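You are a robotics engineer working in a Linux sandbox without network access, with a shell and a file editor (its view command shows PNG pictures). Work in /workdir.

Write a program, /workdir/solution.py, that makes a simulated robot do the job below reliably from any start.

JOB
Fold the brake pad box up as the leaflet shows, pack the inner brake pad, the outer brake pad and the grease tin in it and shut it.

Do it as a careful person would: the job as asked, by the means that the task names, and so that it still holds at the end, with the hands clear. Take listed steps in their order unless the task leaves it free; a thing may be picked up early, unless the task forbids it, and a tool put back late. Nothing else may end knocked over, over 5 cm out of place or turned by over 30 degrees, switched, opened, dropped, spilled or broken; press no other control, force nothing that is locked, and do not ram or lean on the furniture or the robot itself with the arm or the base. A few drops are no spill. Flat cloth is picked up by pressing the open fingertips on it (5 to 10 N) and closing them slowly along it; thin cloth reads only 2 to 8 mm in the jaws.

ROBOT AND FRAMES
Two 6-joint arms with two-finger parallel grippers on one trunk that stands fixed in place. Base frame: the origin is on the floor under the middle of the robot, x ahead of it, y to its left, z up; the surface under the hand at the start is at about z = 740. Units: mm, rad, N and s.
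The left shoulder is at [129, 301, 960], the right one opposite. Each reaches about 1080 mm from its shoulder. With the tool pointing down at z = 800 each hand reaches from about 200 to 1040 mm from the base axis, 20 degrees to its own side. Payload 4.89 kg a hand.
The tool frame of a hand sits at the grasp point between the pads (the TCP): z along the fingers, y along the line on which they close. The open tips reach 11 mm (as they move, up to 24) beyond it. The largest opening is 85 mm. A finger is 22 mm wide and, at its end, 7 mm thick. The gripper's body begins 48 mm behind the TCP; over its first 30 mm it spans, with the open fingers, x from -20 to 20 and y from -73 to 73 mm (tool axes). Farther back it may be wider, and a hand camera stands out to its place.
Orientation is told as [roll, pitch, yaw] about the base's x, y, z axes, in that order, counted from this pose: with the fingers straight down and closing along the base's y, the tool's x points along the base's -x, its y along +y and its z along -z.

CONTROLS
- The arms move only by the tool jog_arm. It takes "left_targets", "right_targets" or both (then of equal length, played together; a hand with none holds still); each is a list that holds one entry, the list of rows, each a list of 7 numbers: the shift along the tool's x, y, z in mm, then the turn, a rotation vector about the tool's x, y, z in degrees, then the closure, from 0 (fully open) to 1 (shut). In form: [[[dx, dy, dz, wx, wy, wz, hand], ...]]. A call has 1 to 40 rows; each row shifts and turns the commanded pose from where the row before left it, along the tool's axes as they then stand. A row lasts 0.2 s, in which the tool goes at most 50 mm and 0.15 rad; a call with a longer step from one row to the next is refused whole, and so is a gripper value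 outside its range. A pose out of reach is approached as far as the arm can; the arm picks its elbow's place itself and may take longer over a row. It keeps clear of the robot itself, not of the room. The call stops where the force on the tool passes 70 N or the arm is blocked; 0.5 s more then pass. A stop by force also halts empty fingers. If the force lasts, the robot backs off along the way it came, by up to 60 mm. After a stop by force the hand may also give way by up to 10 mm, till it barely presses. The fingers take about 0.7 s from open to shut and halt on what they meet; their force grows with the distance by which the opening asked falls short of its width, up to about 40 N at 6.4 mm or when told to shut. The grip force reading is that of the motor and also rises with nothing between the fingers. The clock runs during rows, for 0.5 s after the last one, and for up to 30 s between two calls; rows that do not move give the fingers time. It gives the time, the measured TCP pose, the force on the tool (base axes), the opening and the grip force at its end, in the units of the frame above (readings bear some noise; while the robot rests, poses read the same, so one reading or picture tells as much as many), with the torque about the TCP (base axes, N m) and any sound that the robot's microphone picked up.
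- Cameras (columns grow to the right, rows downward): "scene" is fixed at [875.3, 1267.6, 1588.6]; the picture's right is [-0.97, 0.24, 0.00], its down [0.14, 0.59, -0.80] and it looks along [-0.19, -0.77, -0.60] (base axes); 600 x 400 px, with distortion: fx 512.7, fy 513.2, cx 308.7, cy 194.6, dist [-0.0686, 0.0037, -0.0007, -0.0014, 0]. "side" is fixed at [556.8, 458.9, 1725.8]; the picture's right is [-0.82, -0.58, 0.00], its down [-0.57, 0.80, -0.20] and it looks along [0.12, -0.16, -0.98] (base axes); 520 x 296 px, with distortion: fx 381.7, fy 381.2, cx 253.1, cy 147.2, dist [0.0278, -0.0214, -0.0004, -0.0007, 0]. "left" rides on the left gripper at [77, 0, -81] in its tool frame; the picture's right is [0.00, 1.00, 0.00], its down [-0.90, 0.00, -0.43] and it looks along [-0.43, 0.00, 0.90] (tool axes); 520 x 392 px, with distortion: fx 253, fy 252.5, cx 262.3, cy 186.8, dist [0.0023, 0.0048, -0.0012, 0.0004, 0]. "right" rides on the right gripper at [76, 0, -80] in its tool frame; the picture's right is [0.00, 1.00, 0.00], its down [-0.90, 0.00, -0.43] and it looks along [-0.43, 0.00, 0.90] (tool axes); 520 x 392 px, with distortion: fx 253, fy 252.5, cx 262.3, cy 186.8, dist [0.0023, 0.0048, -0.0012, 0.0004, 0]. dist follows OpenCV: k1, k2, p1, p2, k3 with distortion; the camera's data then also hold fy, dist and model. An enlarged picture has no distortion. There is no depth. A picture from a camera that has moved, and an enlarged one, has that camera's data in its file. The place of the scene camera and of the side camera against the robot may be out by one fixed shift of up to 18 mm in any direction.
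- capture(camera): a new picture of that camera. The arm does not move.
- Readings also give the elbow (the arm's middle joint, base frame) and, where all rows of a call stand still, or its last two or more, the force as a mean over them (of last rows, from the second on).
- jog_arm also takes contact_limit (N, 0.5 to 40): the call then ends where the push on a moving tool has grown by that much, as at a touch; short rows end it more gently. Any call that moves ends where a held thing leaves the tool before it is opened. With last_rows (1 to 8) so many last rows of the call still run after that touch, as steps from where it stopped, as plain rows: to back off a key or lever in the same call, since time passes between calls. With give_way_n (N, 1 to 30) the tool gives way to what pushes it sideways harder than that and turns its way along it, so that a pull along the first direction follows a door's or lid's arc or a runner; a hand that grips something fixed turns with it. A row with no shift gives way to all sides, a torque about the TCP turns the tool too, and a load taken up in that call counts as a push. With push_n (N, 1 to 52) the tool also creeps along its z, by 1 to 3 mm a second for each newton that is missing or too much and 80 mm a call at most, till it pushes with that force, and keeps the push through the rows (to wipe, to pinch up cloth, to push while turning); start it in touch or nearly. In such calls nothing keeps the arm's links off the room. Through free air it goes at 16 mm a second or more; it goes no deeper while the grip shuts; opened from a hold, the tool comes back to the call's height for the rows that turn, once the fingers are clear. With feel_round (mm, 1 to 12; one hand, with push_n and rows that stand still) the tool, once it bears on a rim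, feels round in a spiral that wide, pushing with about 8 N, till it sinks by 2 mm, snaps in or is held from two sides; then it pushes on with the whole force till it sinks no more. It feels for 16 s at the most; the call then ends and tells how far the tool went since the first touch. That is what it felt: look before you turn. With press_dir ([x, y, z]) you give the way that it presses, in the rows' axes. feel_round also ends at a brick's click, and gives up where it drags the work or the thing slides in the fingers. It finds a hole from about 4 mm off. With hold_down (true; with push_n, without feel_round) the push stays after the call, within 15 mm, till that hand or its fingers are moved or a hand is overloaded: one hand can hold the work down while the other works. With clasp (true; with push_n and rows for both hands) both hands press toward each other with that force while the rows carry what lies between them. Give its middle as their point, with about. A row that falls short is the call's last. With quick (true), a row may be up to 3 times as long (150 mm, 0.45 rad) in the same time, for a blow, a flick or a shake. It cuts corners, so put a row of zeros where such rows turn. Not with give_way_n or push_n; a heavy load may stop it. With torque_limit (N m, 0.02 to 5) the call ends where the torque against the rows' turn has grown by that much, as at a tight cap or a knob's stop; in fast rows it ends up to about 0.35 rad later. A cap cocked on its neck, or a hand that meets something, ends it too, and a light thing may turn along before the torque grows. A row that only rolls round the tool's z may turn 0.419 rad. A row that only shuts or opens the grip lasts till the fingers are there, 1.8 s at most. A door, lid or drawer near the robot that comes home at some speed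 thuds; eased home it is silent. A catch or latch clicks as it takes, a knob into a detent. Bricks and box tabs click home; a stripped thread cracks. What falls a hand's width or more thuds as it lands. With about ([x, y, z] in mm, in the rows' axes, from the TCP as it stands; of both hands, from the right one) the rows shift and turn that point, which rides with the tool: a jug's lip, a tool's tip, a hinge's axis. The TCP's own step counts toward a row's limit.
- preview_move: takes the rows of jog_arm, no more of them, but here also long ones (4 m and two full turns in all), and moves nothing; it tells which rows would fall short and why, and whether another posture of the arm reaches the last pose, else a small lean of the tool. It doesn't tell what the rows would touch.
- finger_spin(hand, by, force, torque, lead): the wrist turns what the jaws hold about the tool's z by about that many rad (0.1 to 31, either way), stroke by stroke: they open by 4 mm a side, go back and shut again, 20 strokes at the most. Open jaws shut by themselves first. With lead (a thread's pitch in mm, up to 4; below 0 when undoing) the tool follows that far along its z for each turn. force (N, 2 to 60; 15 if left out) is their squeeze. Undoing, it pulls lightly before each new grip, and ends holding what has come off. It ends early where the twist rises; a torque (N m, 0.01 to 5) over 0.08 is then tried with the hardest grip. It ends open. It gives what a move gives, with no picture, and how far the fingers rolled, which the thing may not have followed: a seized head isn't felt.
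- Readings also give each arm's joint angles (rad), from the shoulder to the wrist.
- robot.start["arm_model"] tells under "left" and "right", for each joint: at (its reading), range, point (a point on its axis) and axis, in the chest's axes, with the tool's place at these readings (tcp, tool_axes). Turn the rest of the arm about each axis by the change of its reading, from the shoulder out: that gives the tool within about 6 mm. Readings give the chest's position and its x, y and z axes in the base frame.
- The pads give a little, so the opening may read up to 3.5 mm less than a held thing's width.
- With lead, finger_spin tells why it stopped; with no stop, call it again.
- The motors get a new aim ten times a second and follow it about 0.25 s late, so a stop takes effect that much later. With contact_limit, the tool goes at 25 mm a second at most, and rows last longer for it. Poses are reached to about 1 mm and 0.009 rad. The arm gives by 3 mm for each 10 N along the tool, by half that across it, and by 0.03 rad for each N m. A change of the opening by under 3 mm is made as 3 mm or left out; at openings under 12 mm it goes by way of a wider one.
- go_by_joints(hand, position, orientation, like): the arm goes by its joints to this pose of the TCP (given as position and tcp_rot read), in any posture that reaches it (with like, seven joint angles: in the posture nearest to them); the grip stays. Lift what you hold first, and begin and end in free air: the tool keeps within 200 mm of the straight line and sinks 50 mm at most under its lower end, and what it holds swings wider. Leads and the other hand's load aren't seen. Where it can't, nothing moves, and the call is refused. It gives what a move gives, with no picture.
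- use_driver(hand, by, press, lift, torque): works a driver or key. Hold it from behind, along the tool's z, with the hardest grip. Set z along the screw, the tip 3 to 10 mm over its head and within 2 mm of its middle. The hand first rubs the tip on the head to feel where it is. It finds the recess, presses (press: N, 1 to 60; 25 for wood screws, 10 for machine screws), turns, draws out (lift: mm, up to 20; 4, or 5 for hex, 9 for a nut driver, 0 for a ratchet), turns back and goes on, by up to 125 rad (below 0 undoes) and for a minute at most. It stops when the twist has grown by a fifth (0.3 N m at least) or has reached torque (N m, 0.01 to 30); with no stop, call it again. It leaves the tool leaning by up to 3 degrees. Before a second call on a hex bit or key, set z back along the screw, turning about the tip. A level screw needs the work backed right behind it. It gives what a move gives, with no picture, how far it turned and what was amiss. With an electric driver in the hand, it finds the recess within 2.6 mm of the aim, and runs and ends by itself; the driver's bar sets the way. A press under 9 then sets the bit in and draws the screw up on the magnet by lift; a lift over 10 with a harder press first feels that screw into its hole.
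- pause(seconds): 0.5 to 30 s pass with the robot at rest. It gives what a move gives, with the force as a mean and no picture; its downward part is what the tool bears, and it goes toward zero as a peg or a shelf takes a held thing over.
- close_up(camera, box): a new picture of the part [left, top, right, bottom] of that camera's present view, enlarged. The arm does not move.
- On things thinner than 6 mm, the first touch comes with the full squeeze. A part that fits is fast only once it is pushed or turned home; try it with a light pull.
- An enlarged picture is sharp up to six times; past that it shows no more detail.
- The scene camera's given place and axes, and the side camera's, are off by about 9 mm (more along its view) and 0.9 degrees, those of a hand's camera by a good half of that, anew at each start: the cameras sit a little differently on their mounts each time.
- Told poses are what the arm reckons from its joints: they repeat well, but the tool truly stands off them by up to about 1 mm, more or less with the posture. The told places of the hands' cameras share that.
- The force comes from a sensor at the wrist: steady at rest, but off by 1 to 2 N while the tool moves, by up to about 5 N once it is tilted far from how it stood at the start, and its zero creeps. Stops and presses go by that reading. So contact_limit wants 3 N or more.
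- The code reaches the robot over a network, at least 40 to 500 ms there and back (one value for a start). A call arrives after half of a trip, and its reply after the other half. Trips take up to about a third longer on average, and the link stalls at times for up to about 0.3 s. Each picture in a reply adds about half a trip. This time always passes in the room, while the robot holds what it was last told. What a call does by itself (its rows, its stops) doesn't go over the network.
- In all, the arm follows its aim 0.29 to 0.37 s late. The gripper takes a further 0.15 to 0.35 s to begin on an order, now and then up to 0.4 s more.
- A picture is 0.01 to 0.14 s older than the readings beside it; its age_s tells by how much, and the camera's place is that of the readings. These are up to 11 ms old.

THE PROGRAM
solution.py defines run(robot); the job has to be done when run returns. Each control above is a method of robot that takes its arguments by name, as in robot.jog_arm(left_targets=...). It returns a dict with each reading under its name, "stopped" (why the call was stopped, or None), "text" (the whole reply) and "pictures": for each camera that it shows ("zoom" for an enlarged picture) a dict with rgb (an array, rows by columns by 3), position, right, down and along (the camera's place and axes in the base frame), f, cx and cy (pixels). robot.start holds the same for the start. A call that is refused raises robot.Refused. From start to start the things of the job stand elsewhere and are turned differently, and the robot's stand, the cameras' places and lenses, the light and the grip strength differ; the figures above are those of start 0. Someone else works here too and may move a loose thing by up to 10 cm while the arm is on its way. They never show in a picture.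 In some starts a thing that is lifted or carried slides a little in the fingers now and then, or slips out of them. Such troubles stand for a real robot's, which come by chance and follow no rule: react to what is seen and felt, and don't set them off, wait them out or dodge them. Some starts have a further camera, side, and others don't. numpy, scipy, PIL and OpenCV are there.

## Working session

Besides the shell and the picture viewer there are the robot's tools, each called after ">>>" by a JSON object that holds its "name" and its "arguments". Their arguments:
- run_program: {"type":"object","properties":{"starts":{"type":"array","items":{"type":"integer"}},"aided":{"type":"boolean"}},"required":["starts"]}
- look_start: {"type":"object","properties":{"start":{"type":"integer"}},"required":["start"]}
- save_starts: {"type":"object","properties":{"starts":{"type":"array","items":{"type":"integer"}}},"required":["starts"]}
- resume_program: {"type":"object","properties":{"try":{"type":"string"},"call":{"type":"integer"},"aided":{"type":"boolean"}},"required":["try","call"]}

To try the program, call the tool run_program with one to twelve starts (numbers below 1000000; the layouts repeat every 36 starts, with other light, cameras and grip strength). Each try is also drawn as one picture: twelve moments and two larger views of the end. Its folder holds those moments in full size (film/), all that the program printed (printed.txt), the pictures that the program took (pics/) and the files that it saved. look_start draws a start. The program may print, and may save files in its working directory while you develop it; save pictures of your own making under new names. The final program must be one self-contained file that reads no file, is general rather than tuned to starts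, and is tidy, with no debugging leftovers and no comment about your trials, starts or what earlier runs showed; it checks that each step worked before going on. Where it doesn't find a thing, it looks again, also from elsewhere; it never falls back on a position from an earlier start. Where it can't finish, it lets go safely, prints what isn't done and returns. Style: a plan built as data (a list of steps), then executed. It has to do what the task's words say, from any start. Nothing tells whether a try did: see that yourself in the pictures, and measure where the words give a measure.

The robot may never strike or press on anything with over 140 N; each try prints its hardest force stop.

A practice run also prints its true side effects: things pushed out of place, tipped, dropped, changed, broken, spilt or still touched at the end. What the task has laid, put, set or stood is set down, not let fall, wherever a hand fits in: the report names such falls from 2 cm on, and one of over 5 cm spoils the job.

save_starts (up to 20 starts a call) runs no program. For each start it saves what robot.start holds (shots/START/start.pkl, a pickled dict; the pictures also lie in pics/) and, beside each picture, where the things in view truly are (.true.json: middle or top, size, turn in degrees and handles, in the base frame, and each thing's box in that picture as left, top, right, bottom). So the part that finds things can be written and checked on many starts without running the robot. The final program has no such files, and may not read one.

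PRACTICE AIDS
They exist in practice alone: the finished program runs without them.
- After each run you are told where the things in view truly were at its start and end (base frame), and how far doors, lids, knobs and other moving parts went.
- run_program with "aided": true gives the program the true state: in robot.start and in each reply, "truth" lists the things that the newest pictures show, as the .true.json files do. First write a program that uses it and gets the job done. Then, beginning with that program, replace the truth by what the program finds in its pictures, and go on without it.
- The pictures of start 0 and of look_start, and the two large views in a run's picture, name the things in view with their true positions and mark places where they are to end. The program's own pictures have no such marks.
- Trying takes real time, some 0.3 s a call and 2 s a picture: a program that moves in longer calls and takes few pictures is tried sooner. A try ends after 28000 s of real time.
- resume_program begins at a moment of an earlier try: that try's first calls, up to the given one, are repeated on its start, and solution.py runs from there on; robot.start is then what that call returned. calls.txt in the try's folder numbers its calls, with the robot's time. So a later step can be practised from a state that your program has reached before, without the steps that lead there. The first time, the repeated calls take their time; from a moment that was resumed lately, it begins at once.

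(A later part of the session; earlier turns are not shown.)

```bash
cd /workdir; cat src/g_job.py
```

```text
# ---------------------------------------------------------------- the job

OVERVIEWS = [{'left': (vec(x, left, 1090), tool(-X, -X, lean)), 'right': (vec(x, right, 1090), tool(-X, -X, lean))}
             for x, left, right, lean in ((480, 350, -150, 0), (560, 520, 100, 10), (560, 100, -320, 10))]


class Job:
    def __init__(self, robot):
        self.robot, self.arms, self.room = robot, Arms(robot), Room()
        self.cameras = {name: Camera(5, .5) if name in HANDS else Camera(12, .9) for name in robot.start['pictures']}
        self.pressing, self.held = set(), None
        self.creased, self.named, self.packed, self.done = [], set(), [], []

    # ------------------------------------------------------------ getting about

    def travel(self, hand, pose, carried=None):
        arms, other = self.arms, OTHER[hand]

        def route():
            return plan_route(self.room, hand, arms.aim[hand], pose, arms.posture(other).balls[0], carried)
        arms.aim[hand] = arms.pose(hand)
        near = between(Posture(hand, *stack([pose])).balls, arms.posture(other).balls)[0] < 15
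        poses = None if near and self.is_idle(other) else route()
        if poses is None and self.is_idle(other):
            self.rest(other, make_way=True)
            poses = route()
        if poses is None:
            raise Trouble(f'the {hand} arm has no free way')
        if not carried:
            arms.closure[hand] = 1.
        arms.play({hand: poses})

    def is_idle(self, hand):
        return hand not in self.pressing and not (self.held and self.held[0] == hand) and not self.is_resting(hand)

    def is_resting(self, hand):
        return np.linalg.norm(self.arms.pose(hand)[0] - REST[hand][0]) < 20

    def rest(self, hand, make_way=False):
        """Send a hand to its rest; one that makes way doesn't ask the other to move in its turn."""
        if not self.is_resting(hand):
            busy, self.pressing = self.pressing, self.pressing | ({OTHER[hand]} if make_way else set())
            try:
                self.travel(hand, REST[hand])
            finally:
                self.pressing = busy

    def approach(self, hand, pose, above=45, width=0):
        """Come down on a pose from above, stopping at any touch on the way."""
        self.travel(hand, (pose[0] + above * Z, pose[1]))
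        self.arms.open(hand, width)
        self.arms.true_up(hand)
        self.arms.go(hand, (*pose, 8), limit=6)

    def press_on(self, hand, pose, force):
        """Set a hand's fingertips down at the pose and bear on what is there."""
        self.approach(hand, (pose[0] + 6 * Z, pose[1]), above=50)
        self.pressing.add(hand)
        self.arms.nudge(hand, -8 * Z, 4)
        self.arms.settle(hand, -force * Z, Z)
        if self.arms.push(hand)[2] > -force / 2 or abs(self.arms.pose(hand)[0][2] - pose[0][2]) > 6:
            raise Trouble(f'the {hand} hand came down at the wrong height')

    def lift_off(self, hand):
        if -self.arms.push(hand)[2] > 12:
            self.arms.settle(hand, -4 * Z, rounds=1)
        self.arms.go(hand, *[(self.arms.aim[hand][0] + up * Z, self.arms.aim[hand][1], step)
                             for up, step in ((8, 4), (60, 20))])
        self.pressing.discard(hand)

    def slide(self, contacts, places, force):
        """Draw something through the places with fingertips that bear on it."""
        def tips(place):
            return {hand: resting_on(place.to_base(spot), R) for hand, (spot, R) in contacts.items()}
        for hand in HANDS:
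            if hand not in contacts:
                self.rest(hand)
        for hand, pose in tips(places[0]).items():
            self.press_on(hand, pose, force)
        for i in range(0, len(places) - 1, 3):
            start, end = tips(places[i]), tips(places[min(i + 3, len(places) - 1)])
            rows = int(max(np.linalg.norm(end[hand][0] - start[hand][0]) for hand in contacts) / 10) + 1
            self.arms.play({hand: [(self.arms.aim[hand][0] + (end[hand][0] - start[hand][0]) * (k + 1) / rows, R)
                                   for k in range(rows)] for hand, (_, R) in contacts.items()})
            for hand in contacts:
                if np.hypot(*self.arms.push(hand)[:2]) > force + 4:
                    raise Trouble('the slide met something')
                self.arms.settle(hand, -force * Z, Z, rounds=1)
        for hand in contacts:
            self.lift_off(hand)

    # ------------------------------------------------------------ looking

    def capture(self, camera):
        picture = self.robot.capture(camera=camera)['pictures'][camera]
        return View(picture, self.cameras[camera], [self.arms.posture(hand).balls[0] for hand in HANDS])

    def go_look(self, hands, points, distance, cost=None, others=None):
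        """Take one of these hands to where it sees the points well; gives that hand."""
        middle, ways = points.mean(0), []
        for hand in hands:
            def price(eyes, Rs):
                return angle_to(Rs, self.arms.pose(hand)[1]) / 20 + (cost(eyes, Rs) if cost else slant(eyes - middle, Z) / 2)
            idle = len(hands) > 1 and self.is_idle(OTHER[hand])
            other = Posture(OTHER[hand], *stack([REST[OTHER[hand]]])) if idle else self.arms.posture(OTHER[hand])
            balls = other.balls if others is None else np.concatenate([other.balls, others])
            ways.append((*viewpoint(self.room, hand, points, balls, distance, price), hand))
        _, pose, hand = max(ways, key=lambda way: way[0])
        if pose is None:
            raise Trouble('no hand can get a view')
        if len(hands) > 1 and self.is_idle(OTHER[hand]):
            self.rest(OTHER[hand])
        self.travel(hand, pose)
        return hand

    def box_points(self):
        return self.room.card()[1::7]

    def see_box(self, view, guesses=()):
        """Update the box's place and creases from a view; gives how far it has moved."""
        room = self.room
        found = sight_box(view, room.box, [*guesses, room.angles], self.creased)
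        if found.share < .6:
            raise Trouble("the box isn't seen where it should be")
        moved = np.linalg.norm(found.place.to_base(RIMS['floor']) - room.box.to_base(RIMS['floor']), axis=-1).max()
        room.box, room.angles = found.place, found.angles
        return moved

    def look_at_box(self, hands=HANDS, guesses=()):
        """Find the box with a hand's camera, from other sides and from farther off if need be."""
        eyes_before = []
        for distance in (340, 400, 480):
            def cost(eyes, Rs):
                return slant(eyes - self.room.box.origin, Z) / 2 + sum(
                    np.maximum(200 - np.linalg.norm(eyes - eye, axis=1), 0) / 5 for eye in eyes_before)
            view = self.capture(self.go_look(hands, self.box_points(), distance, cost))
            try:
                return self.see_box(view, guesses)
            except Trouble:
                eyes_before.append(view.position)
        raise Trouble("the box isn't found")

    def survey(self):
        """Find the blank, the table, the leaflet and the three things."""
        for poses in [{}] + OVERVIEWS:
            for hand, pose in poses.items():
                self.travel(hand, pose)
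            if self.take_in({name: self.capture(name) for name in self.cameras}):
                return
        raise Trouble("the blank, the table, the leaflet and the parts aren't all seen")

    def take_in(self, views):
        room, near = self.room, [views[hand] for hand in HANDS]
        fixed = [view for name, view in views.items() if name not in HANDS]
        rough, score = max((find_blank([view]) for view in views.values()), key=lambda match: match[1])
        box = max((sight_box(view, rough, [FLAT], ()) for view in near), key=lambda sighting: sighting.share)
        if score < .6 or box.share < .6:
            return False
        for view in fixed:
            view.camera.error = np.zeros(6)
            apparent = sight_box(view, box.place, [FLAT], ()).place
            view.camera.error[:3] = (box.place.origin - apparent.origin) @ view.told_axes
            fit_outline([view] + near, box.place, FLAT, cameras=[view.camera])
        table, table_score = find_table([views['scene']] + near, box.place)
        leaflet, leaflet_score = find_leaflet(views['scene'], table)
        if table_score < .3 or leaflet_score < .1:
            return False
        room.box, room.table, room.leaflet = box.place, table, leaflet
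        for solid, names in ((PAD, (INNER, OUTER)), (TIN, (GREASE,))):
            places = []
            for view in [views['scene']] + list(views.values()):
                for place in self.spot(view, solid, table.origin, 500):
                    if all(np.linalg.norm(place.origin - known.origin) > 42 for known in places):
                        places.append(place)
            room.things.update(zip(names, places))
        return len(room.things) == len(SOLIDS)

    def spot(self, view, solid, middle, half):
        """Places on the table or in the box at which the view shows such a thing, but for packed ones."""
        room = self.room
        ignored = [room.leaflet.to_base(LEAFLET_CORNERS)]
        berths = [room.box.to_base(BERTHS[name][0]) for name in self.packed]
        return [place for place in spot_things(view, solid, middle * (1, 1, 0) + TABLE_Z * Z, half, ignored)
                if room.from_table_edge(place.origin) > 10
                and all(np.linalg.norm(place.origin - berth) > 25 for berth in berths)]

    def look_at_thing(self, name):
        """Find a thing exactly, near where it was or else wherever a camera shows one."""
        room, solid = self.room, SOLIDS[name]

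        def leads():
            yield room.things[name].origin, 220
            if solid is PAD and name not in self.named:
                yield room.things[name].origin, 220
            yield room.things[name].origin, 380
            for camera in self.cameras.keys() - set(HANDS):
                for hand in HANDS:
                    self.rest(hand)
                for place in self.spot(self.capture(camera), solid, room.table.origin, 500):
                    yield place.origin, 260
            for x in (0, -280, 280):
                yield room.table.to_base(x * X), 450
        for middle, distance in leads():
            around = middle + raised([distance * .3 * heading(t)[:2] for t in range(0, 360, 45)], 0)
            hand = self.go_look(HANDS, around, distance)
            view = self.capture(hand)
            places = self.spot(view, solid, middle, int(.8 * distance))
            for place in sorted(places, key=lambda place: np.linalg.norm(place.origin - middle)):
                in_box = (abs(room.box.to_local(place.origin)[:2]) < (91, 74)).all()
                place, score = sight_thing(view, solid, Place(place.origin + in_box * CARD * Z, place.yaw))
                if score > .55 and (solid is TIN or self.name_pad(hand, view, place) == name):
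                    room.things[name] = place
                    return
        raise Trouble(f"the {name} isn't found")

    def name_pad(self, hand, view, place):
        """Read a pad's label in a close-up and note its place under that name."""
        uv = view.project(np.concatenate(placed(PAD, place)))
        box = np.clip([*(uv.min(0) - 6), *(uv.max(0) + 6)], 0, np.tile(view.seen.shape[::-1], 2))
        zoom = self.robot.close_up(camera=hand, box=[int(k) for k in box])['pictures']['zoom']
        name, lead = read_label(View(zoom, self.cameras[hand], []), place)
        things, other = self.room.things, OUTER if name == INNER else INNER
        if lead < .04 or name in self.packed:
            return None
        if other in things and not self.named and (np.linalg.norm(things[other].origin - place.origin)
                                                   < np.linalg.norm(things[name].origin - place.origin)):
            things[other] = things[name]
        things[name], self.named = place, {INNER, OUTER}
        return name

    def calibrate(self):
        """Learn how the hands' cameras sit, from views of the flat blank from several sides."""
        room, views = self.room, []
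        for hand in HANDS:
            self.rest(OTHER[hand])
            before = []

            def cost(eyes, Rs):
                return slant(eyes - room.box.origin, Z) / 4 - np.min([
                    np.minimum(angle_to(Rs, R), 150) / 4 + np.minimum(np.linalg.norm(eyes - eye, axis=1), 250) / 12
                    for eye, R in before] or [0], axis=0)
            for _ in range(3):
                views.append(self.capture(self.go_look([hand], self.box_points(), 340, cost)))
                before.append((views[-1].position, self.arms.pose(hand)[1]))
        self.see_box(views[-1])
        cameras = [self.cameras[hand] for hand in HANDS]
        found = fit_outline(views, room.box, FLAT, cameras=cameras, reaches=(18, 12, 5, 3))
        if found.share < .85:
            for camera in cameras:
                camera.error = np.zeros(6)
            raise Trouble("the views of the blank don't agree")
        room.box = found.place

    # ------------------------------------------------------------ making room

    def choosers(self):
        """The ways to do each of the steps that are still to come."""
        angles, choosers = dict(self.room.angles), [Shutter()]
        for step in PLAN:
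            if step.fold and step.name not in self.done:
                choosers.append(Chooser(step.fold, angles))
                angles.update(step.leaves)
        return choosers

    def make_room(self):
        """Slide the box to where both hands reach all that is left to do, and clear the table around it."""
        room, choosers = self.room, self.choosers()
        goal = work_place(room, choosers)
        for _ in range(8):
            slid, turned = way_of_box(room.box, goal)
            shift, turn = np.linalg.norm(goal.origin - room.box.origin), abs(wrap(goal.yaw - room.box.yaw))
            card = card_points(room.angles)
            card = card[card[:, 2] < 25][::2]
            swept = np.concatenate([place.to_base(card) for place in slid + turned])
            fingers = goal.to_base(footing(choosers))

            def halo(points, radius):
                return np.concatenate([points + radius * heading(t) for t in range(0, 360, 60)])
            in_way = [name for name, thing in room.things.items()
                      if nearest(thing_balls(name, thing), fingers) < 43
                      or nearest(thing_balls(name, thing), swept) < (30 if shift > 10 or turn > 4 else 20)]
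            if in_way:
                self.clear_away(in_way, np.concatenate([halo(swept[::2], 20), halo(fingers, 34)]))
            elif shift > 10 or turn > 4:
                turning = shift <= 10
                places = turned if turning else slid
                height = CARD + THING_HEIGHT * (GREASE in self.packed)
                self.slide(box_presses(room, places, turning, height), places, 12)
                room.box = places[-1]
                self.look_at_box()
            else:
                return
        raise Trouble("the box doesn't get to its place")

    def clear_away(self, names, keep_off):
        """Slide one of these things off the points: the one that has the shortest way."""
        ways = []
        for name in names:
            try:
                places = thing_slide(self.room, name, keep_off, lambda place: True)[1]
                ways.append((np.linalg.norm(places[-1].origin - places[0].origin), name))
            except Trouble:
                continue
        name = min(ways)[1] if ways else names[0]
        was = self.room.things[name].origin
        self.look_at_thing(name)
        if np.linalg.norm(self.room.things[name].origin - was) < 30:
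            self.slide_thing(name, keep_off, lambda place: True)

    def slide_thing(self, name, keep_off, good):
        contacts, places = thing_slide(self.room, name, keep_off, good)
        self.slide(contacts, places, 9 if SOLIDS[name] is PAD else 6)
        self.room.things[name] = places[-1]
        self.look_at_thing(name)

    # ------------------------------------------------------------ folding

    def perform(self, hand, actions):
        """Carry out a fold's actions while the other hand holds the box."""
        arms, box, shift = self.arms, self.room.box, np.zeros(3)
        self.approach(hand, box.pose(actions[0][:2]))
        self.pressing.add(hand)
        give = arms.posture(hand).compliance()

        def path(moves):
            return [(box.to_base(tip) + shift + give @ box.axes @ push, box.axes @ R, step) for tip, R, step, push in moves]
        for kind, group in itertools.groupby(actions[1:], type):
            action, *more = group
            if kind is Move:
                arms.go(hand, *path([action] + more))
            elif kind is Sweep:
                arms.go(hand, *path(action.moves), limit=12)
            elif kind is Dwell:
                arms.wait(action.seconds)
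            elif kind is Brace:
                arms.settle(OTHER[hand], box.axes @ action.push)
            elif kind is Feel:
                shift = shift + arms.settle(hand, box.axes @ action.push, box.axes @ action.along)
                if np.linalg.norm(shift) > 9:
                    raise Trouble("the finger doesn't meet the card where it should")
            elif kind is Press:
                arms.settle(hand, box.axes @ action.push, Z)
                arms.wait(action.seconds)
                if not action.low < box.to_local(arms.pose(hand)[0])[2] < action.high:
                    raise Trouble("the fold doesn't go home")
        self.pressing.discard(hand)

    def choose(self, chooser):
        """The best way to do a step here; the box is moved first if there is no good one."""
        room = self.room
        if min(chooser.best(room, room.box)[0], on_table(room, room.box, [chooser])) < 4:
            self.make_room()
        way = chooser.best(room, room.box)
        if way[0] < 0:
            raise Trouble('the hands have no room for this step')
        return way[1:]

    def crease(self, step):
        room = self.room
        hand, actions, hold = self.choose(Chooser(step.fold, room.angles))
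        holder = OTHER[hand]
        self.press_on(holder, room.box.pose(hold), 15)
        if self.look_at_box([hand]) > 12:
            raise Trouble('the box has been moved')
        self.creased += [name for name in step.leaves if name not in self.creased]
        self.perform(hand, actions)
        before, room.angles = room.angles, {**room.angles, **step.leaves}
        self.rest(hand)
        self.lift_off(holder)
        self.look_at_box([holder], [room.angles, before])

    # ------------------------------------------------------------ packing and shutting

    def pick_up(self, name):
        room, arms = self.room, self.arms
        self.look_at_thing(name)
        for _ in range(3):
            if packing(room, name, room.things[name])[0] < 4:
                self.slide_thing(name, np.zeros((1, 3)), lambda place: packing(room, name, place)[0] > 18)
        margin, hand, grasp, doorstep, berth = packing(room, name, room.things[name])
        if margin < 0:
            raise Trouble(f'the {name} is out of reach')
        self.rest(OTHER[hand])
        self.approach(hand, grasp, width=GRASP_OPENING)
        arms.open(hand, 0)
        if not 40 < arms.opening(hand) < 50:
            arms.open(hand, GRASP_OPENING)
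            raise Trouble(f"the {name} isn't in the jaws")
        self.held = hand, name, doorstep, berth
        arms.nudge(hand, (CARRY_HEIGHT + 30 * (grasp[0][2] > TABLE_Z)) * Z, 8)

    def pack(self, name):
        room, arms = self.room, self.arms
        if not self.held:
            self.pick_up(name)
        hand, _, doorstep, berth = self.held
        self.travel(hand, room.box.pose(doorstep), name)
        over = (berth[0] + (CROSS_HEIGHT - CARD) * Z, berth[1])
        crossing = Posture(hand, *room.box.pose(stack([over, berth]))).balls
        watcher = self.go_look([OTHER[hand]], self.box_points(), 340, others=crossing)
        if self.see_box(self.capture(watcher)) > 15:
            raise Trouble('the box has been moved')
        arms.true_up(hand)
        tip, R = arms.pose(hand)
        inside, score = sight_thing(self.capture(hand), SOLIDS[name], Place(tip + Z, bearing(R[:, 0])))
        if not 40 < arms.opening(hand) < 50:
            raise Trouble(f'the {name} has left the jaws')
        off = (inside.origin - tip) @ R[:, 0] * R[:, 0] * (score > .5)
        (high, R), low = room.box.pose(over), room.box.to_base(berth[0])
        arms.go(hand, (tip + (high - tip)[2] * Z, R, 12), (high - off, R, 25))
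        arms.true_up(hand)
        arms.go(hand, (low - off + 5 * Z, R, 8), limit=5)
        arms.go(hand, (low - off - 2 * Z, R, 3))
        arms.open(hand, arms.opening(hand) + 7)
        self.held, room.things[name] = None, Place(low, bearing(R[:, 0]))
        arms.nudge(hand, 70 * Z, 12)
        self.rest(hand, make_way=True)
        view = self.capture(watcher)
        place, score = sight_thing(view, SOLIDS[name], room.things[name])
        if score < .4:
            raise Trouble(f"the {name} isn't seen in its place in the box")
        del room.things[name]
        self.packed.append(name)

    def shut(self):
        room, arms = self.room, self.arms
        self.look_at_box()
        swinger, = self.choose(Shutter())
        tucker = OTHER[swinger]
        self.rest(swinger)
        self.approach(tucker, room.box.pose(FLAP_WAIT[:2]))
        self.pressing.add(tucker)
        self.approach(swinger, room.box.pose(LID_WAIT[:2]), above=20)
        self.pressing.add(swinger)
        if self.see_box(self.capture(tucker)) > 10:
            raise Trouble('the box has been moved')

        def path(moves):
            return [room.box.pose(move[:3]) for move in moves]
        near = lid_finger(min(room.angles['back wall'], 48) - 8, 20, 30, 25)._replace(step=10)
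        arms.go(swinger, *path([near] + LID_SWING))
        arms.go(tucker, *path([flap_finger(-92, 66)]))
        arms.play({swinger: [move[:2] for move in path(LID_TUCK)], tucker: [move[:2] for move in path(FLAP_TUCK)]})
        arms.go(tucker, *path([flap_finger(-130, 70)]))
        arms.go(swinger, *path(LID_PRESS))
        arms.wait(6)
        self.lift_off(swinger)
        self.pressing.clear()
        before, room.angles = room.angles, {**room.angles, **SHUT}
        self.look_at_box(guesses=[room.angles, before])

    # ------------------------------------------------------------ trouble

    def back_off(self):
        """Take the load off both hands and draw them up out of the work."""
        arms = self.arms
        for hand in sorted(HANDS, key=lambda hand: np.linalg.norm(arms.push(hand))):
            tip, R = arms.pose(hand)
            if self.held and self.held[0] == hand and not 40 < arms.opening(hand) < 50:
                self.room.things[self.held[1]] = Place(tip * (1, 1, 0) + TABLE_Z * Z, bearing(R[:, 0]))
                self.held = None
            if tip[2] < TABLE_Z + 80:
                arms.go(hand, (tip, R, 4), (tip + (TABLE_Z + 85 - tip[2]) * Z, R, 12))
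        self.pressing.clear()

    def recover(self):
        self.back_off()
        if self.room.table is not None and not self.held:
            self.look_at_box()

    def leave(self):
        """Set down what is held and take both hands away."""
        self.back_off()
        if self.held:
            hand, name, doorstep, _ = self.held
            self.travel(hand, self.room.box.pose(doorstep), name)
            self.arms.nudge(hand, -(CARRY_HEIGHT + 1) * Z, 5)
            self.arms.open(hand, GRASP_OPENING)
            self.held = None
            self.arms.nudge(hand, 70 * Z, 12)
        for hand in HANDS:
            self.rest(hand)


# ---------------------------------------------------------------- the plan

Step = namedtuple('Step', 'name do wanted fold leaves', defaults=({}, None, {}))
SHUT = {'back wall': 88, 'lid': 92, 'flap': 85}


def folding(name, fold_, leaves, wanted):
    """A step that makes a fold, the angles that it should leave, and the ranges that count as done."""
    step = Step(name, lambda job: job.crease(step), wanted, fold_, leaves)
    return step


def side_step(s):
    side = SIDE_NAME[s]
    return folding(f'fold up the {side}side', side_fold(s),
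                   {side + 'side': 95, side + 'front ear': -44, side + 'back ear': -44}, {side + 'side': (84, 112)})


def ear_step(s):
    side = SIDE_NAME[s]
    return folding(f'fold in the {side}ears', ear_fold(s), {side + 'side': 92, side + 'front ear': 87, side + 'back ear': 87},
                   {side + 'side': (82, 105), side + 'front ear': (65, 125), side + 'back ear': (65, 125)})


def wing_step(s):
    wing = SIDE_NAME[s] + 'wing'
    return folding(f"fold the lid's {wing}", wing_fold(s), {wing: 95}, {wing: (84, 115)})


def pack_step(name):
    return Step(f'pack the {name}', lambda job: job.pack(name))


PLAN = [
    Step('find the blank and the parts', Job.survey),
    Step('slide the blank within reach', Job.make_room),
    Step("learn how the hands' cameras sit", Job.calibrate),
    side_step(-1), side_step(1), ear_step(-1), ear_step(1),
    folding('fold up the front wall and roll it over the ears', front_fold(),
            {'front wall': 90, 'wall top': 90, 'inner wall': 90}, {'front wall': (82, 100), 'wall top': (60, 125)}),
    wing_step(-1), wing_step(1),
    folding("fold the lid's flap", flap_fold(), {'flap': 57}, {'flap': (35, 85)}),
    folding('crease the lid', lid_lift(), {'lid': 24}, {'lid': (13, 45)}),
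    folding('raise the back wall', back_fold(), {'back wall': 33, 'lid': 25}, {'back wall': (20, 70)}),
    pack_step(INNER), pack_step(OUTER), pack_step(GREASE),
    Step('shut the lid and tuck in its flap', Job.shut, {'back wall': (80, 100), 'lid': (83, 105)}),
]
ATTEMPTS = 5


def carry_out(job, step):
    """Try a step till it is seen to have worked; gives what went wrong last, or None."""
    for _ in range(ATTEMPTS):
        try:
            step.do(job)
            amiss = [name for name, (low, high) in step.wanted.items() if not low <= job.room.angles[name] <= high]
            if not amiss:
                return None
            reason = ', '.join(f'the {name} stands at {job.room.angles[name]:.0f} degrees' for name in amiss)
        except (Trouble, job.robot.Refused) as trouble:
            reason = str(trouble)
            with contextlib.suppress(Trouble, job.robot.Refused):
                job.recover()
        print(f'{step.name}: {reason}')
    return reason


def run(robot):
    job = Job(robot)
    for step in PLAN:
        if carry_out(job, step):
            print('Not done:', '; '.join(left.name for left in PLAN if left.name not in job.done))
            break
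        job.done.append(step.name)
    else:
        print('The box is folded, packed and shut.')
    with contextlib.suppress(Trouble, robot.Refused):
        job.leave()
```

```bash
cd /workdir; cat src/d_folds.py src/f_arms.py; cat tmp/dry.py tmp/two.sh
```

```text
# ---------------------------------------------------------------- how each fold is made
# A fold is a list of actions in the box frame. One hand works, the other holds the box down.

NO_PUSH = np.zeros(3)
Move = namedtuple('Move', 'tip R step push', defaults=(8, NO_PUSH))   # push: force put on the card there
Feel = namedtuple('Feel', 'push along')     # settle on that force; the touch tells where the card is
Press = namedtuple('Press', 'push low high seconds')    # settle on that force at a height within these
Brace = namedtuple('Brace', 'push')         # the holding hand's force from here on
Sweep = namedtuple('Sweep', 'moves')        # moves that give up if something jams
Dwell = namedtuple('Dwell', 'seconds')
Fold = namedtuple('Fold', 'facings actions spots stages')


def either_way(out):
    return [tool(out), tool(-out)]


def raise_edge(hinge, out, length, R, top=50, late=9, force=17, clear=6):
    """Lift a panel that lies flat by pressing a finger's side on its free edge and swinging up."""
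    def beside(reach, z):
        return hinge + out * (reach + FINGER) + z * Z
    squeeze = -force * out - 5 * Z
    actions = [Move(beside(length + clear, 12), R), Brace(5 * out - 45 * Z),
               Move(beside(length + clear, 0), R, 4, -4 * Z), Feel(-4 * Z, Z),
               Move(beside(length + 1, 0), R, 4, -4 * Z), Move(beside(length, 0), R, 2, squeeze), Feel(squeeze, out)]
    for t in range(0, top + 1, 2):
        push = -np.interp(t, (8, 28), (force, late)) * (cos(t) * out + 1.3 * sin(t) * Z) - 2 * Z
        actions.append(Move(beside(length * cos(t), length * sin(t)), R, 4, push))
    return actions + [Move(beside(length + 8, length * sin(top) - 4), R)]


def push_over(hinge, out, length, R, end, radius):
    """Push a panel that stands off the table on to the angle end."""
    def behind(t):
        if t < 90:
            reach, z = length * cos(t) + 1.5 * sin(t), max(2, (radius + 1.5) * sin(t) - (90 - t) / 4)
        else:
            reach, z = radius * cos(t) + 1.5 * sin(t), 1.5 + radius * sin(t) - 1.5 * cos(t)
        return Move(hinge + out * (reach + FINGER) + z * Z, R, 6)
    return [Move(hinge + out * (length + 8 + FINGER) + 3 * Z, R)] + [behind(t) for t in range(10, end + 1, 5)]


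def side_fold(s):
    """Card springs back, so the side is creased far past upright."""
    hinge, out = 91.5 * s * X, s * X

    def actions(R, angles):
        lift = raise_edge(hinge, out, 43, R) if angles[SIDE_NAME[s] + 'side'] < 7 else []
        press = -23 * Z - 5 * out
        return lift + push_over(hinge, out, 43, R, 150, 33) + [
            Move(hinge - 20 * out + 13 * Z, R, 3, press), Press(press, 6, 20, 6),
            Move(hinge - 19 * out + 20 * Z, R), Move(hinge + 2 * out + 36 * Z, R), Move(hinge + 25 * out + 45 * Z, R)]
    return Fold(either_way(out), actions, [(-s * x, y) for x in (40, 20) for y in (0, -35, 35)],
                [{SIDE_NAME[s] + 'side': t} for t in (90, 160)])


def ear_fold(s):
    """Swing in both ears of a side, then stand the side upright again."""
    def actions(R, angles):
        done = [Move(vec(s * 130, 0, 62), R), Brace(-30 * Z)]
        for e, ear in ((-1, 'front ear'), (1, 'back ear')):
            def behind(t, z=None):
                ahead, back = e * cos(t) * Y - s * sin(t) * X, e * sin(t) * Y + s * cos(t) * X
                z = np.interp(t, (50, 95), (7, 24)) if z is None else z
                offset = 35 * ahead + (1.5 + FINGER * abs(cos(t)) + 10 * abs(sin(t))) * back
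                return Move(vec(s * 91.5, e * 70.7, z) + offset, R, 12)
            if angles[SIDE_NAME[s] + ear] < 70:
                done += [behind(-85, 62), behind(-85), Sweep([behind(t) for t in range(-80, 161, 10)]), Dwell(1.5),
                         behind(135), behind(110), behind(110, 62)]
        return done + [Move(vec(s * x, 0, z), R, step) for x, z, step in (
            (126, 62, 20), (126, 28, 12), (108, 28, 8), (101, 28, 2), (101, 28, 2), (120, 28, 4), (120, 62, 12))]
    return Fold(either_way(s * X), actions, [(-s * x, y) for x in (40, 20) for y in (0, -25, 25)], [{}])


def front_fold():
    """Roll the wall top and the inner wall over the ears and seat the tabs in their slots."""
    def actions(R, angles):
        flat = angles['front wall'] + angles['wall top'] + angles['inner wall'] < 12
        done = raise_edge(-117 * Y, -Y, 47, R, top=56, late=6) if flat else []
        done += [Move(vec(0, -183, 30), R), Move(vec(0, -182, 0), R)]
        done += [Move(vec(0, y, z), R, 3) for y, z in (
            (-173, 0), (-167, 8), (-161, 14), (-151, 24), (-136, 38), (-121, 50), (-106, 59), (-89, 63), (-73, 62),
            (-61, 57), (-54, 50), (-33, 49), (-32, 35), (-32, 4))]
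        done.append(Brace(10 * Y - 48 * Z))
        done += [Move(vec(0, y, z), R, 1.5, vec(0, -ahead, up)) for y, z, ahead, up in (
            (-36.5, 3.5, 6, 2), (-40, 5.5, 10, 5), (-42.6, 10.3, 19, 3), (-49, 14, 20, 2), (-54.4, 16.6, 21, 4),
            (-55, 15.5, 27, -14), (-55, 9.3, 27, -16))]
        return done + [Dwell(1), Move(vec(0, -48, 9), R, 3), Brace(-30 * Z), Move(vec(0, -44, 60), R),
                       Move(vec(0, -70, 58), R), Move(vec(0, -70, 46), R, 3, -22 * Z), Press(-22 * Z, 43, 49.5, 2),
                       Move(vec(0, -70, 62), R, 4)]
    return Fold(either_way(-Y), actions, [(x, 40) for x in (0, -20, 20, -40, 40)], [{}])


def wing_fold(s):
    """Crease the wing flat, then ease it back to just past upright so that it slips inside the side."""
    hinge, out = vec(87 * s, 200, 0), s * X

    def actions(R, angles):
        lift = raise_edge(hinge, out, 34.7, R) if angles[SIDE_NAME[s] + 'wing'] < 7 else []
        return lift + push_over(hinge, out, 34.7, R, 150, 25.5) + [
            Move(hinge - 20 * out + 14 * Z, R, 3), Move(hinge - 20 * out + 6.5 * Z, R, 3, -14 * Z),
            Press(-14 * Z, 5, 12, 6)] + [Move(hinge + x * out + z * Z, R, step) for x, z, step in (
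                (-20, 14, 8), (0, 30, 8), (20, 46, 8), (-30, 46, 15), (-30, 25, 8), (-12.5, 25, 3), (-12.5, 25, 3),
                (-28, 25, 4), (-28, 50, 12))]
    return Fold(either_way(out), actions, [(-s * x, y) for x in (40, 20) for y in (190, 160, 220)],
                [{SIDE_NAME[s] + 'wing': t} for t in (90, 170)])


def flap_fold():
    """The flap is left springy: its press on the front wall is what keeps the lid shut."""
    def actions(R, angles):
        lift = raise_edge(255 * Y, Y, 34.5, R) if angles['flap'] < 7 else []
        return lift + push_over(255 * Y, Y, 34.5, R, 110, 26) + [Move(vec(0, 305, 32), R, 10)]
    return Fold(either_way(Y), actions, [(x, y) for x in (0, -30, 30) for y in (150, 175)], [{'flap': 110}])


def lid_lift():
    """Crease the lid on the back wall, which opens a gap under it."""
    def actions(R, angles):
        return raise_edge(117 * Y, Y, 139.5, R, top=54, late=8, force=11, clear=26) + [Move(vec(0, 300, 115), R, 12)]
    return Fold(either_way(Y), actions, [(x, -30) for x in (0, -35, 35)], [{'lid': 50}])


def lid_root(wall):
    return vec(0, 74 + 43 * cos(wall), 1.5 + 43 * sin(wall))


def on_lid(wall, lid, radius, offset=1.5):
    """The point outside the lid at this distance from its crease."""
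    t = wall + lid
    return lid_root(wall) + radius * vec(0, cos(t), sin(t)) + offset * vec(0, sin(t), -cos(t))


def back_fold():
    """A leant finger slips under the lid's side edge and swings it up with the back wall."""
    def actions(R, angles):
        s, gap = np.sign(R[0, 0]), max(angles['lid'] + 2 * angles['back wall'], 15)

        def corner(x, y, z, step=5):
            return Move(vec(s * x, y, max(z, 13.5)) + FINGER * R[:, 0], R, step)

        def under(wall, lid, depth):
            t = wall + lid
            _, y, z = on_lid(wall, lid, radius, 1.5 + 13 * sin(t) + max(depth * 1.43 * cos(t), 4 * cos(t)))
            return corner(87 - depth, y, z)
        radius = np.clip(19 / np.tan(np.radians(min(gap, 30))), 40, 80)
        y = 130 + radius
        return [corner(108, y, 45), Brace(-25 * Z), corner(104, y, 13.5), corner(79, y, 13.5)] + [
            under(*k) for k in ((5, 25, 9), (12, 27, 10), (22, 30, 11), (34, 33, 12), (46, 36, 13), (57, 38, 14),
                                (66, 40, 14))] + [Dwell(5)] + [
            under(*k, 14) for k in ((55, 34), (42, 28), (30, 24))] + [corner(125, 165, 50, 10)]
    return Fold([tool(s * X, s * X, 35) for s in (-1, 1)], actions, [(x, -35) for x in (0, -35, 35)],
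                [{'back wall': wall, 'lid': 40} for wall in (30, 68)])


def lid_finger(wall, lid, radius, lean):
    R = tool(Y, Y, lean)
    return Move(on_lid(wall, lid, radius) + FINGER * R[:, 0], R, 4)


def flap_finger(y, z):
    R = tool(-Y, -Y, 9)
    return Move(vec(0, y, z) + FINGER * R[:, 0], R, 8)


# Shutting: one finger swings the lid over while the other waits, then both tuck the flap in.
LID_SWING = [lid_finger(*k) for k in ((50, 27, 30, 25), (62, 30, 30, 25), (75, 32, 30, 25), (88, 34, 31, 25),
                                      (89, 36, 50, 24), (90, 42, 64, 22), (90, 55, 68, 20), (90, 66, 70, 18))]
LID_TUCK = [lid_finger(90, lid, 70 + (lid - 66) / 7, 18) for lid in (66, 67, 68, 69, 70, 71, 72, 74, 77, 80, 81, 81)]
FLAP_TUCK = [flap_finger(*k) for k in ((-86, 66), (-80, 62), (-75, 58), (-70, 54), (-66, 51), (-63, 49), (-61.5, 48.5),
                                       (-61, 48.5), (-61, 48.5), (-61, 48.5), (-70, 49), (-90, 52))]
FLAP_WAIT = flap_finger(-118, 62)
LID_WAIT = Move(vec(0, 200, 55), LID_SWING[0].R)
LID_PRESS = [lid_finger(90, 86, 74, 14), lid_finger(90, 88.7, 75, 12)]


# ---------------------------------------------------------------- moving the arms

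def steps_to(start, moves):
    """Poses, one for each row, that lead through (tip, R, step) on straight lines."""
    poses, (p, R) = [], start
    for q, Q, step in moves:
        turn = turn_of(Q @ R.T)
        n = int(np.ceil(max(np.linalg.norm(q - p) / step, np.linalg.norm(turn) / ROW_TURN, 1) - 1e-6))
        poses += [(p + (q - p) * k, spin(turn * k) @ R) for k in np.arange(1, n + 1) / n]
        p, R = q, Q
    return poses


class Arms:
    """The two arms: what they were last told, what they read, and the rows that move them."""

    def __init__(self, robot):
        self.robot, self.reading = robot, robot.start
        self.aim = {hand: self.pose(hand) for hand in HANDS}
        self.closure = {hand: np.clip(1 - self.opening(hand) / FULL_OPENING, 0, 1) for hand in HANDS}
        self.zero = {hand: np.zeros(3) for hand in HANDS}

    def pose(self, hand):
        R = Rotation.from_euler('xyz', self.reading[hand + '_tcp_rot']).as_matrix() @ TOOL_DOWN
        return self.reading[hand + '_position'] + TIP * R[:, 2], R

    def opening(self, hand):
        return self.reading[hand + '_grip_width']

    def push(self, hand):
        """The force that the hand puts on what it touches."""
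        return self.zero[hand] - self.reading[hand + '_contact_force']

    def posture(self, hand):
        return Posture(hand, *stack([self.pose(hand)]))

    def rows(self, hand, poses):
        rows, (tip, R) = [], self.aim[hand]
        for to, Q in poses:
            shift = (to - TIP * Q[:, 2] - tip + TIP * R[:, 2]) @ R
            rows.append([float(k) for k in (*shift, *turn_of(R.T @ Q), self.closure[hand])])
            tip, R = to, Q
        return rows

    def play(self, paths, limit=None):
        """Run the hands through their poses together; a touch harder than limit is trouble."""
        count = max(len(path) for path in paths.values())
        for i in range(0, count, 40):
            parts = {hand: (path + path[-1:] * count)[i:min(i + 40, count)] for hand, path in paths.items()}
            targets = {hand + '_targets': [self.rows(hand, part)] for hand, part in parts.items()}
            self.reading = self.robot.jog_arm(**targets, **({'contact_limit': limit} if limit else {}))
            self.aim.update({hand: part[-1] for hand, part in parts.items()})
            astray = any(np.linalg.norm(self.pose(hand)[0] - self.aim[hand][0])
                         > 12 + .7 * np.linalg.norm(self.push(hand)) for hand in parts)
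            if self.reading['stopped'] or astray:
                self.aim = {hand: self.pose(hand) for hand in HANDS}
                raise Trouble(self.reading['stopped'] or 'an arm fell short of its aim')

    def go(self, hand, *moves, limit=None):
        self.play({hand: steps_to(self.aim[hand], moves)}, limit)

    def nudge(self, hand, shift, step, limit=None):
        self.go(hand, (self.aim[hand][0] + shift, self.aim[hand][1], step), limit=limit)

    def open(self, hand, width):
        if abs(self.closure[hand] - (1 - width / FULL_OPENING)) > .01:
            self.closure[hand] = 1 - width / FULL_OPENING
            self.nudge(hand, np.zeros(3), 1)

    def wait(self, seconds):
        self.reading = self.robot.pause(seconds=seconds)

    def true_up(self, hand):
        """In free air: take out what the moves so far left over, and zero the force."""
        wanted, self.aim[hand] = self.aim[hand], self.pose(hand)
        self.play({hand: steps_to(self.aim[hand], [(*wanted, 10)]) + [wanted] * 2})
        self.zero[hand] = np.array(self.reading[hand + '_contact_force'], float)

    def settle(self, hand, push, along=None, rounds=3):
        """Creep till the hand pushes so, in all directions or along one; gives the shift of its aim."""
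        start = self.aim[hand][0]
        for _ in range(rounds):
            give, missing = self.posture(hand).compliance(), push - self.push(hand)
            if along is not None:
                give, missing = along @ give @ along * np.eye(3), missing @ along * along
            if np.linalg.norm(missing) < 1 + np.linalg.norm(push) / 25:
                break
            self.nudge(hand, give @ missing, 4)
        return self.aim[hand][0] - start
import pickle,sys,time,traceback
sys.path.insert(0,'tmp'); from lay import L
np.set_printoptions(suppress=True,precision=0)
S={**pickle.load(open('tmp/scene0.pkl','rb')),**pickle.load(open('tmp/scene1.pkl','rb'))}
class Fake:
    class Refused(Exception): pass
    def __init__(s,st):
        s.start=st; s.r=dict(st,stopped=None); s.t=0; s.calls=0
        s.p={h:(np.array(st[h+'_position']),Rotation.from_euler('xyz',st[h+'_tcp_rot']).as_matrix()@TOOL_DOWN) for h in HANDS}
    def jog_arm(s,contact_limit=None,**kw):
        s.calls+=1; s.t+=.8
        for k,rows in kw.items():
            h=k[:-8]; p,R=s.p[h]; assert len(rows[0])<=40
            for r in rows[0]:
                r=np.array(r); assert np.linalg.norm(r[:3])<=50 and np.linalg.norm(r[3:6])<8.59,r
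                p,R=p+R@r[:3],R@spin(r[3:6]); s.t+=max(.2,np.linalg.norm(r[:3])/25*bool(contact_limit))/len(kw)
            s.p[h]=p,R; s.r[h+'_position']=list(p); s.r[h+'_tcp_rot']=Rotation.from_matrix(R@TOOL_DOWN).as_euler('xyz')
            s.r[h+'_grip_width']=max(45,85.2*(1-r[6]))
        return s.r
    def pause(s,seconds): s.t+=seconds; return s.r
class V:
    def __init__(s,p): s.position=p
class Dry(Job):
    def capture(s,h): s.pics+=1; t,R=s.arms.pose(h); return V(t+R@CAMERA_AT)
    def see_box(s,v,g=()): return 0
    def survey(s):
        b,tb,_,lf=S[s.n]; s.room.box,s.room.table,s.room.leaflet=Place(*b),Place(*tb),Place(*lf)
        for n in SOLIDS: s.room.things[n]=Place(vec(*L[s.n][n]['centre'][:2],740),L[s.n][n]['yaw'])
    def look_at_thing(s,name):
        m=s.room.things[name].origin; s.pics+=2; s.go_look(HANDS,m+raised([66*heading(t)[:2] for t in range(0,360,45)],0),220)
    def press_on(s,hand,pose,force):
        s.approach(hand,(pose[0]+6*Z,pose[1]),above=50); s.pressing.add(hand); s.arms.nudge(hand,-6*Z,4)
    def slide(s,c,places,f):
        s.log.append(f"{'box' if f==12 else 'pad' if f==9 else 'tin'}{''.join(h[0] for h in c)}:{np.linalg.norm(places[-1].origin-places[0].origin):.0f}/{places[-1].yaw-places[0].yaw:.0f}"); Job.slide(s,c,places,f)
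Arms.settle=lambda *a,**k: np.zeros(3)
Press=lambda *a: Dwell(a[3])
fit_outline=lambda views,place,angles,**k: Sighting(place,angles,1)
sight_thing=lambda v,s,p:(p,1)
ims=[]; ts=thing_slide
def thing_slide(room,name,keep_off,good):
    global KO; KO=keep_off; return ts(room,name,keep_off,good)
def draw(j):
    r=j.room; im=np.full((450,450,3),255,'u1'); px=lambda P:np.stack([(P[...,0]-150)/2.6,450-(P[...,1]+500)/2.6],-1).round().astype('i4')
    for p in px(KO): cv2.circle(im,tuple(map(int,p)),1,(200,220,255))
    cv2.polylines(im,[px(r.table.to_base(raised(TABLE_HALF*np.array([(-1,-1),(1,-1),(1,1),(-1,1)]),0))),px(r.leaflet.to_base(LEAFLET_CORNERS[[0,2,5,3]]))],True,(255,0,0))
    for p in px(r.card()): cv2.circle(im,tuple(map(int,p)),1,(0,100,200))
    for p in px(r.loose()): cv2.circle(im,tuple(map(int,p)),9,0)
    cv2.putText(im,str(j.n),(5,20),0,.6,0); ims.append(im); cv2.imwrite('tmp/a.png',np.hstack(ims))
for n in ([int(a) for a in sys.argv[2:]] or range(int(sys.argv[1]),36,2)):
    r=Fake(pickle.load(open(f'shots/{n}/start.pkl','rb'))); j=Dry(r); j.n=n; j.log=[]; j.pics=0; t0=time.time()
    for step in PLAN:
        try: j.survey() if step is PLAN[0] else step.do(j)
        except Trouble as e:
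            j.log.append(f'FAIL {step.name}: {e} @{[f.name for f in traceback.extract_tb(e.__traceback__)][1:]}'); 'slide' in str(e) and draw(j); break
        j.done.append(step.name)
        if step is PLAN[1]: j.log.append(f"at {j.room.box.origin[:2]} {j.room.box.yaw:.0f} m{min(c.best(j.room,j.room.box)[0] for c in j.choosers()):.0f}")
    print(n,*j.log,f'| {r.t:.0f}s {r.calls}c {j.pics}p cpu {time.time()-t0:.0f}',flush=True)
#!/bin/bash
cd /workdir; cat src/[a-$2]_*.py tmp/$1.py > tmp/t.py; export OMP_NUM_THREADS=1; (python tmp/t.py 0 > tmp/o0.txt 2>&1 & python tmp/t.py 1 > tmp/o1.txt 2>&1; wait); grep -hv '^[0-9]' tmp/o0.txt tmp/o1.txt; grep -h '^[0-9]' tmp/o0.txt tmp/o1.txt | sort -s -n -k1,1
```

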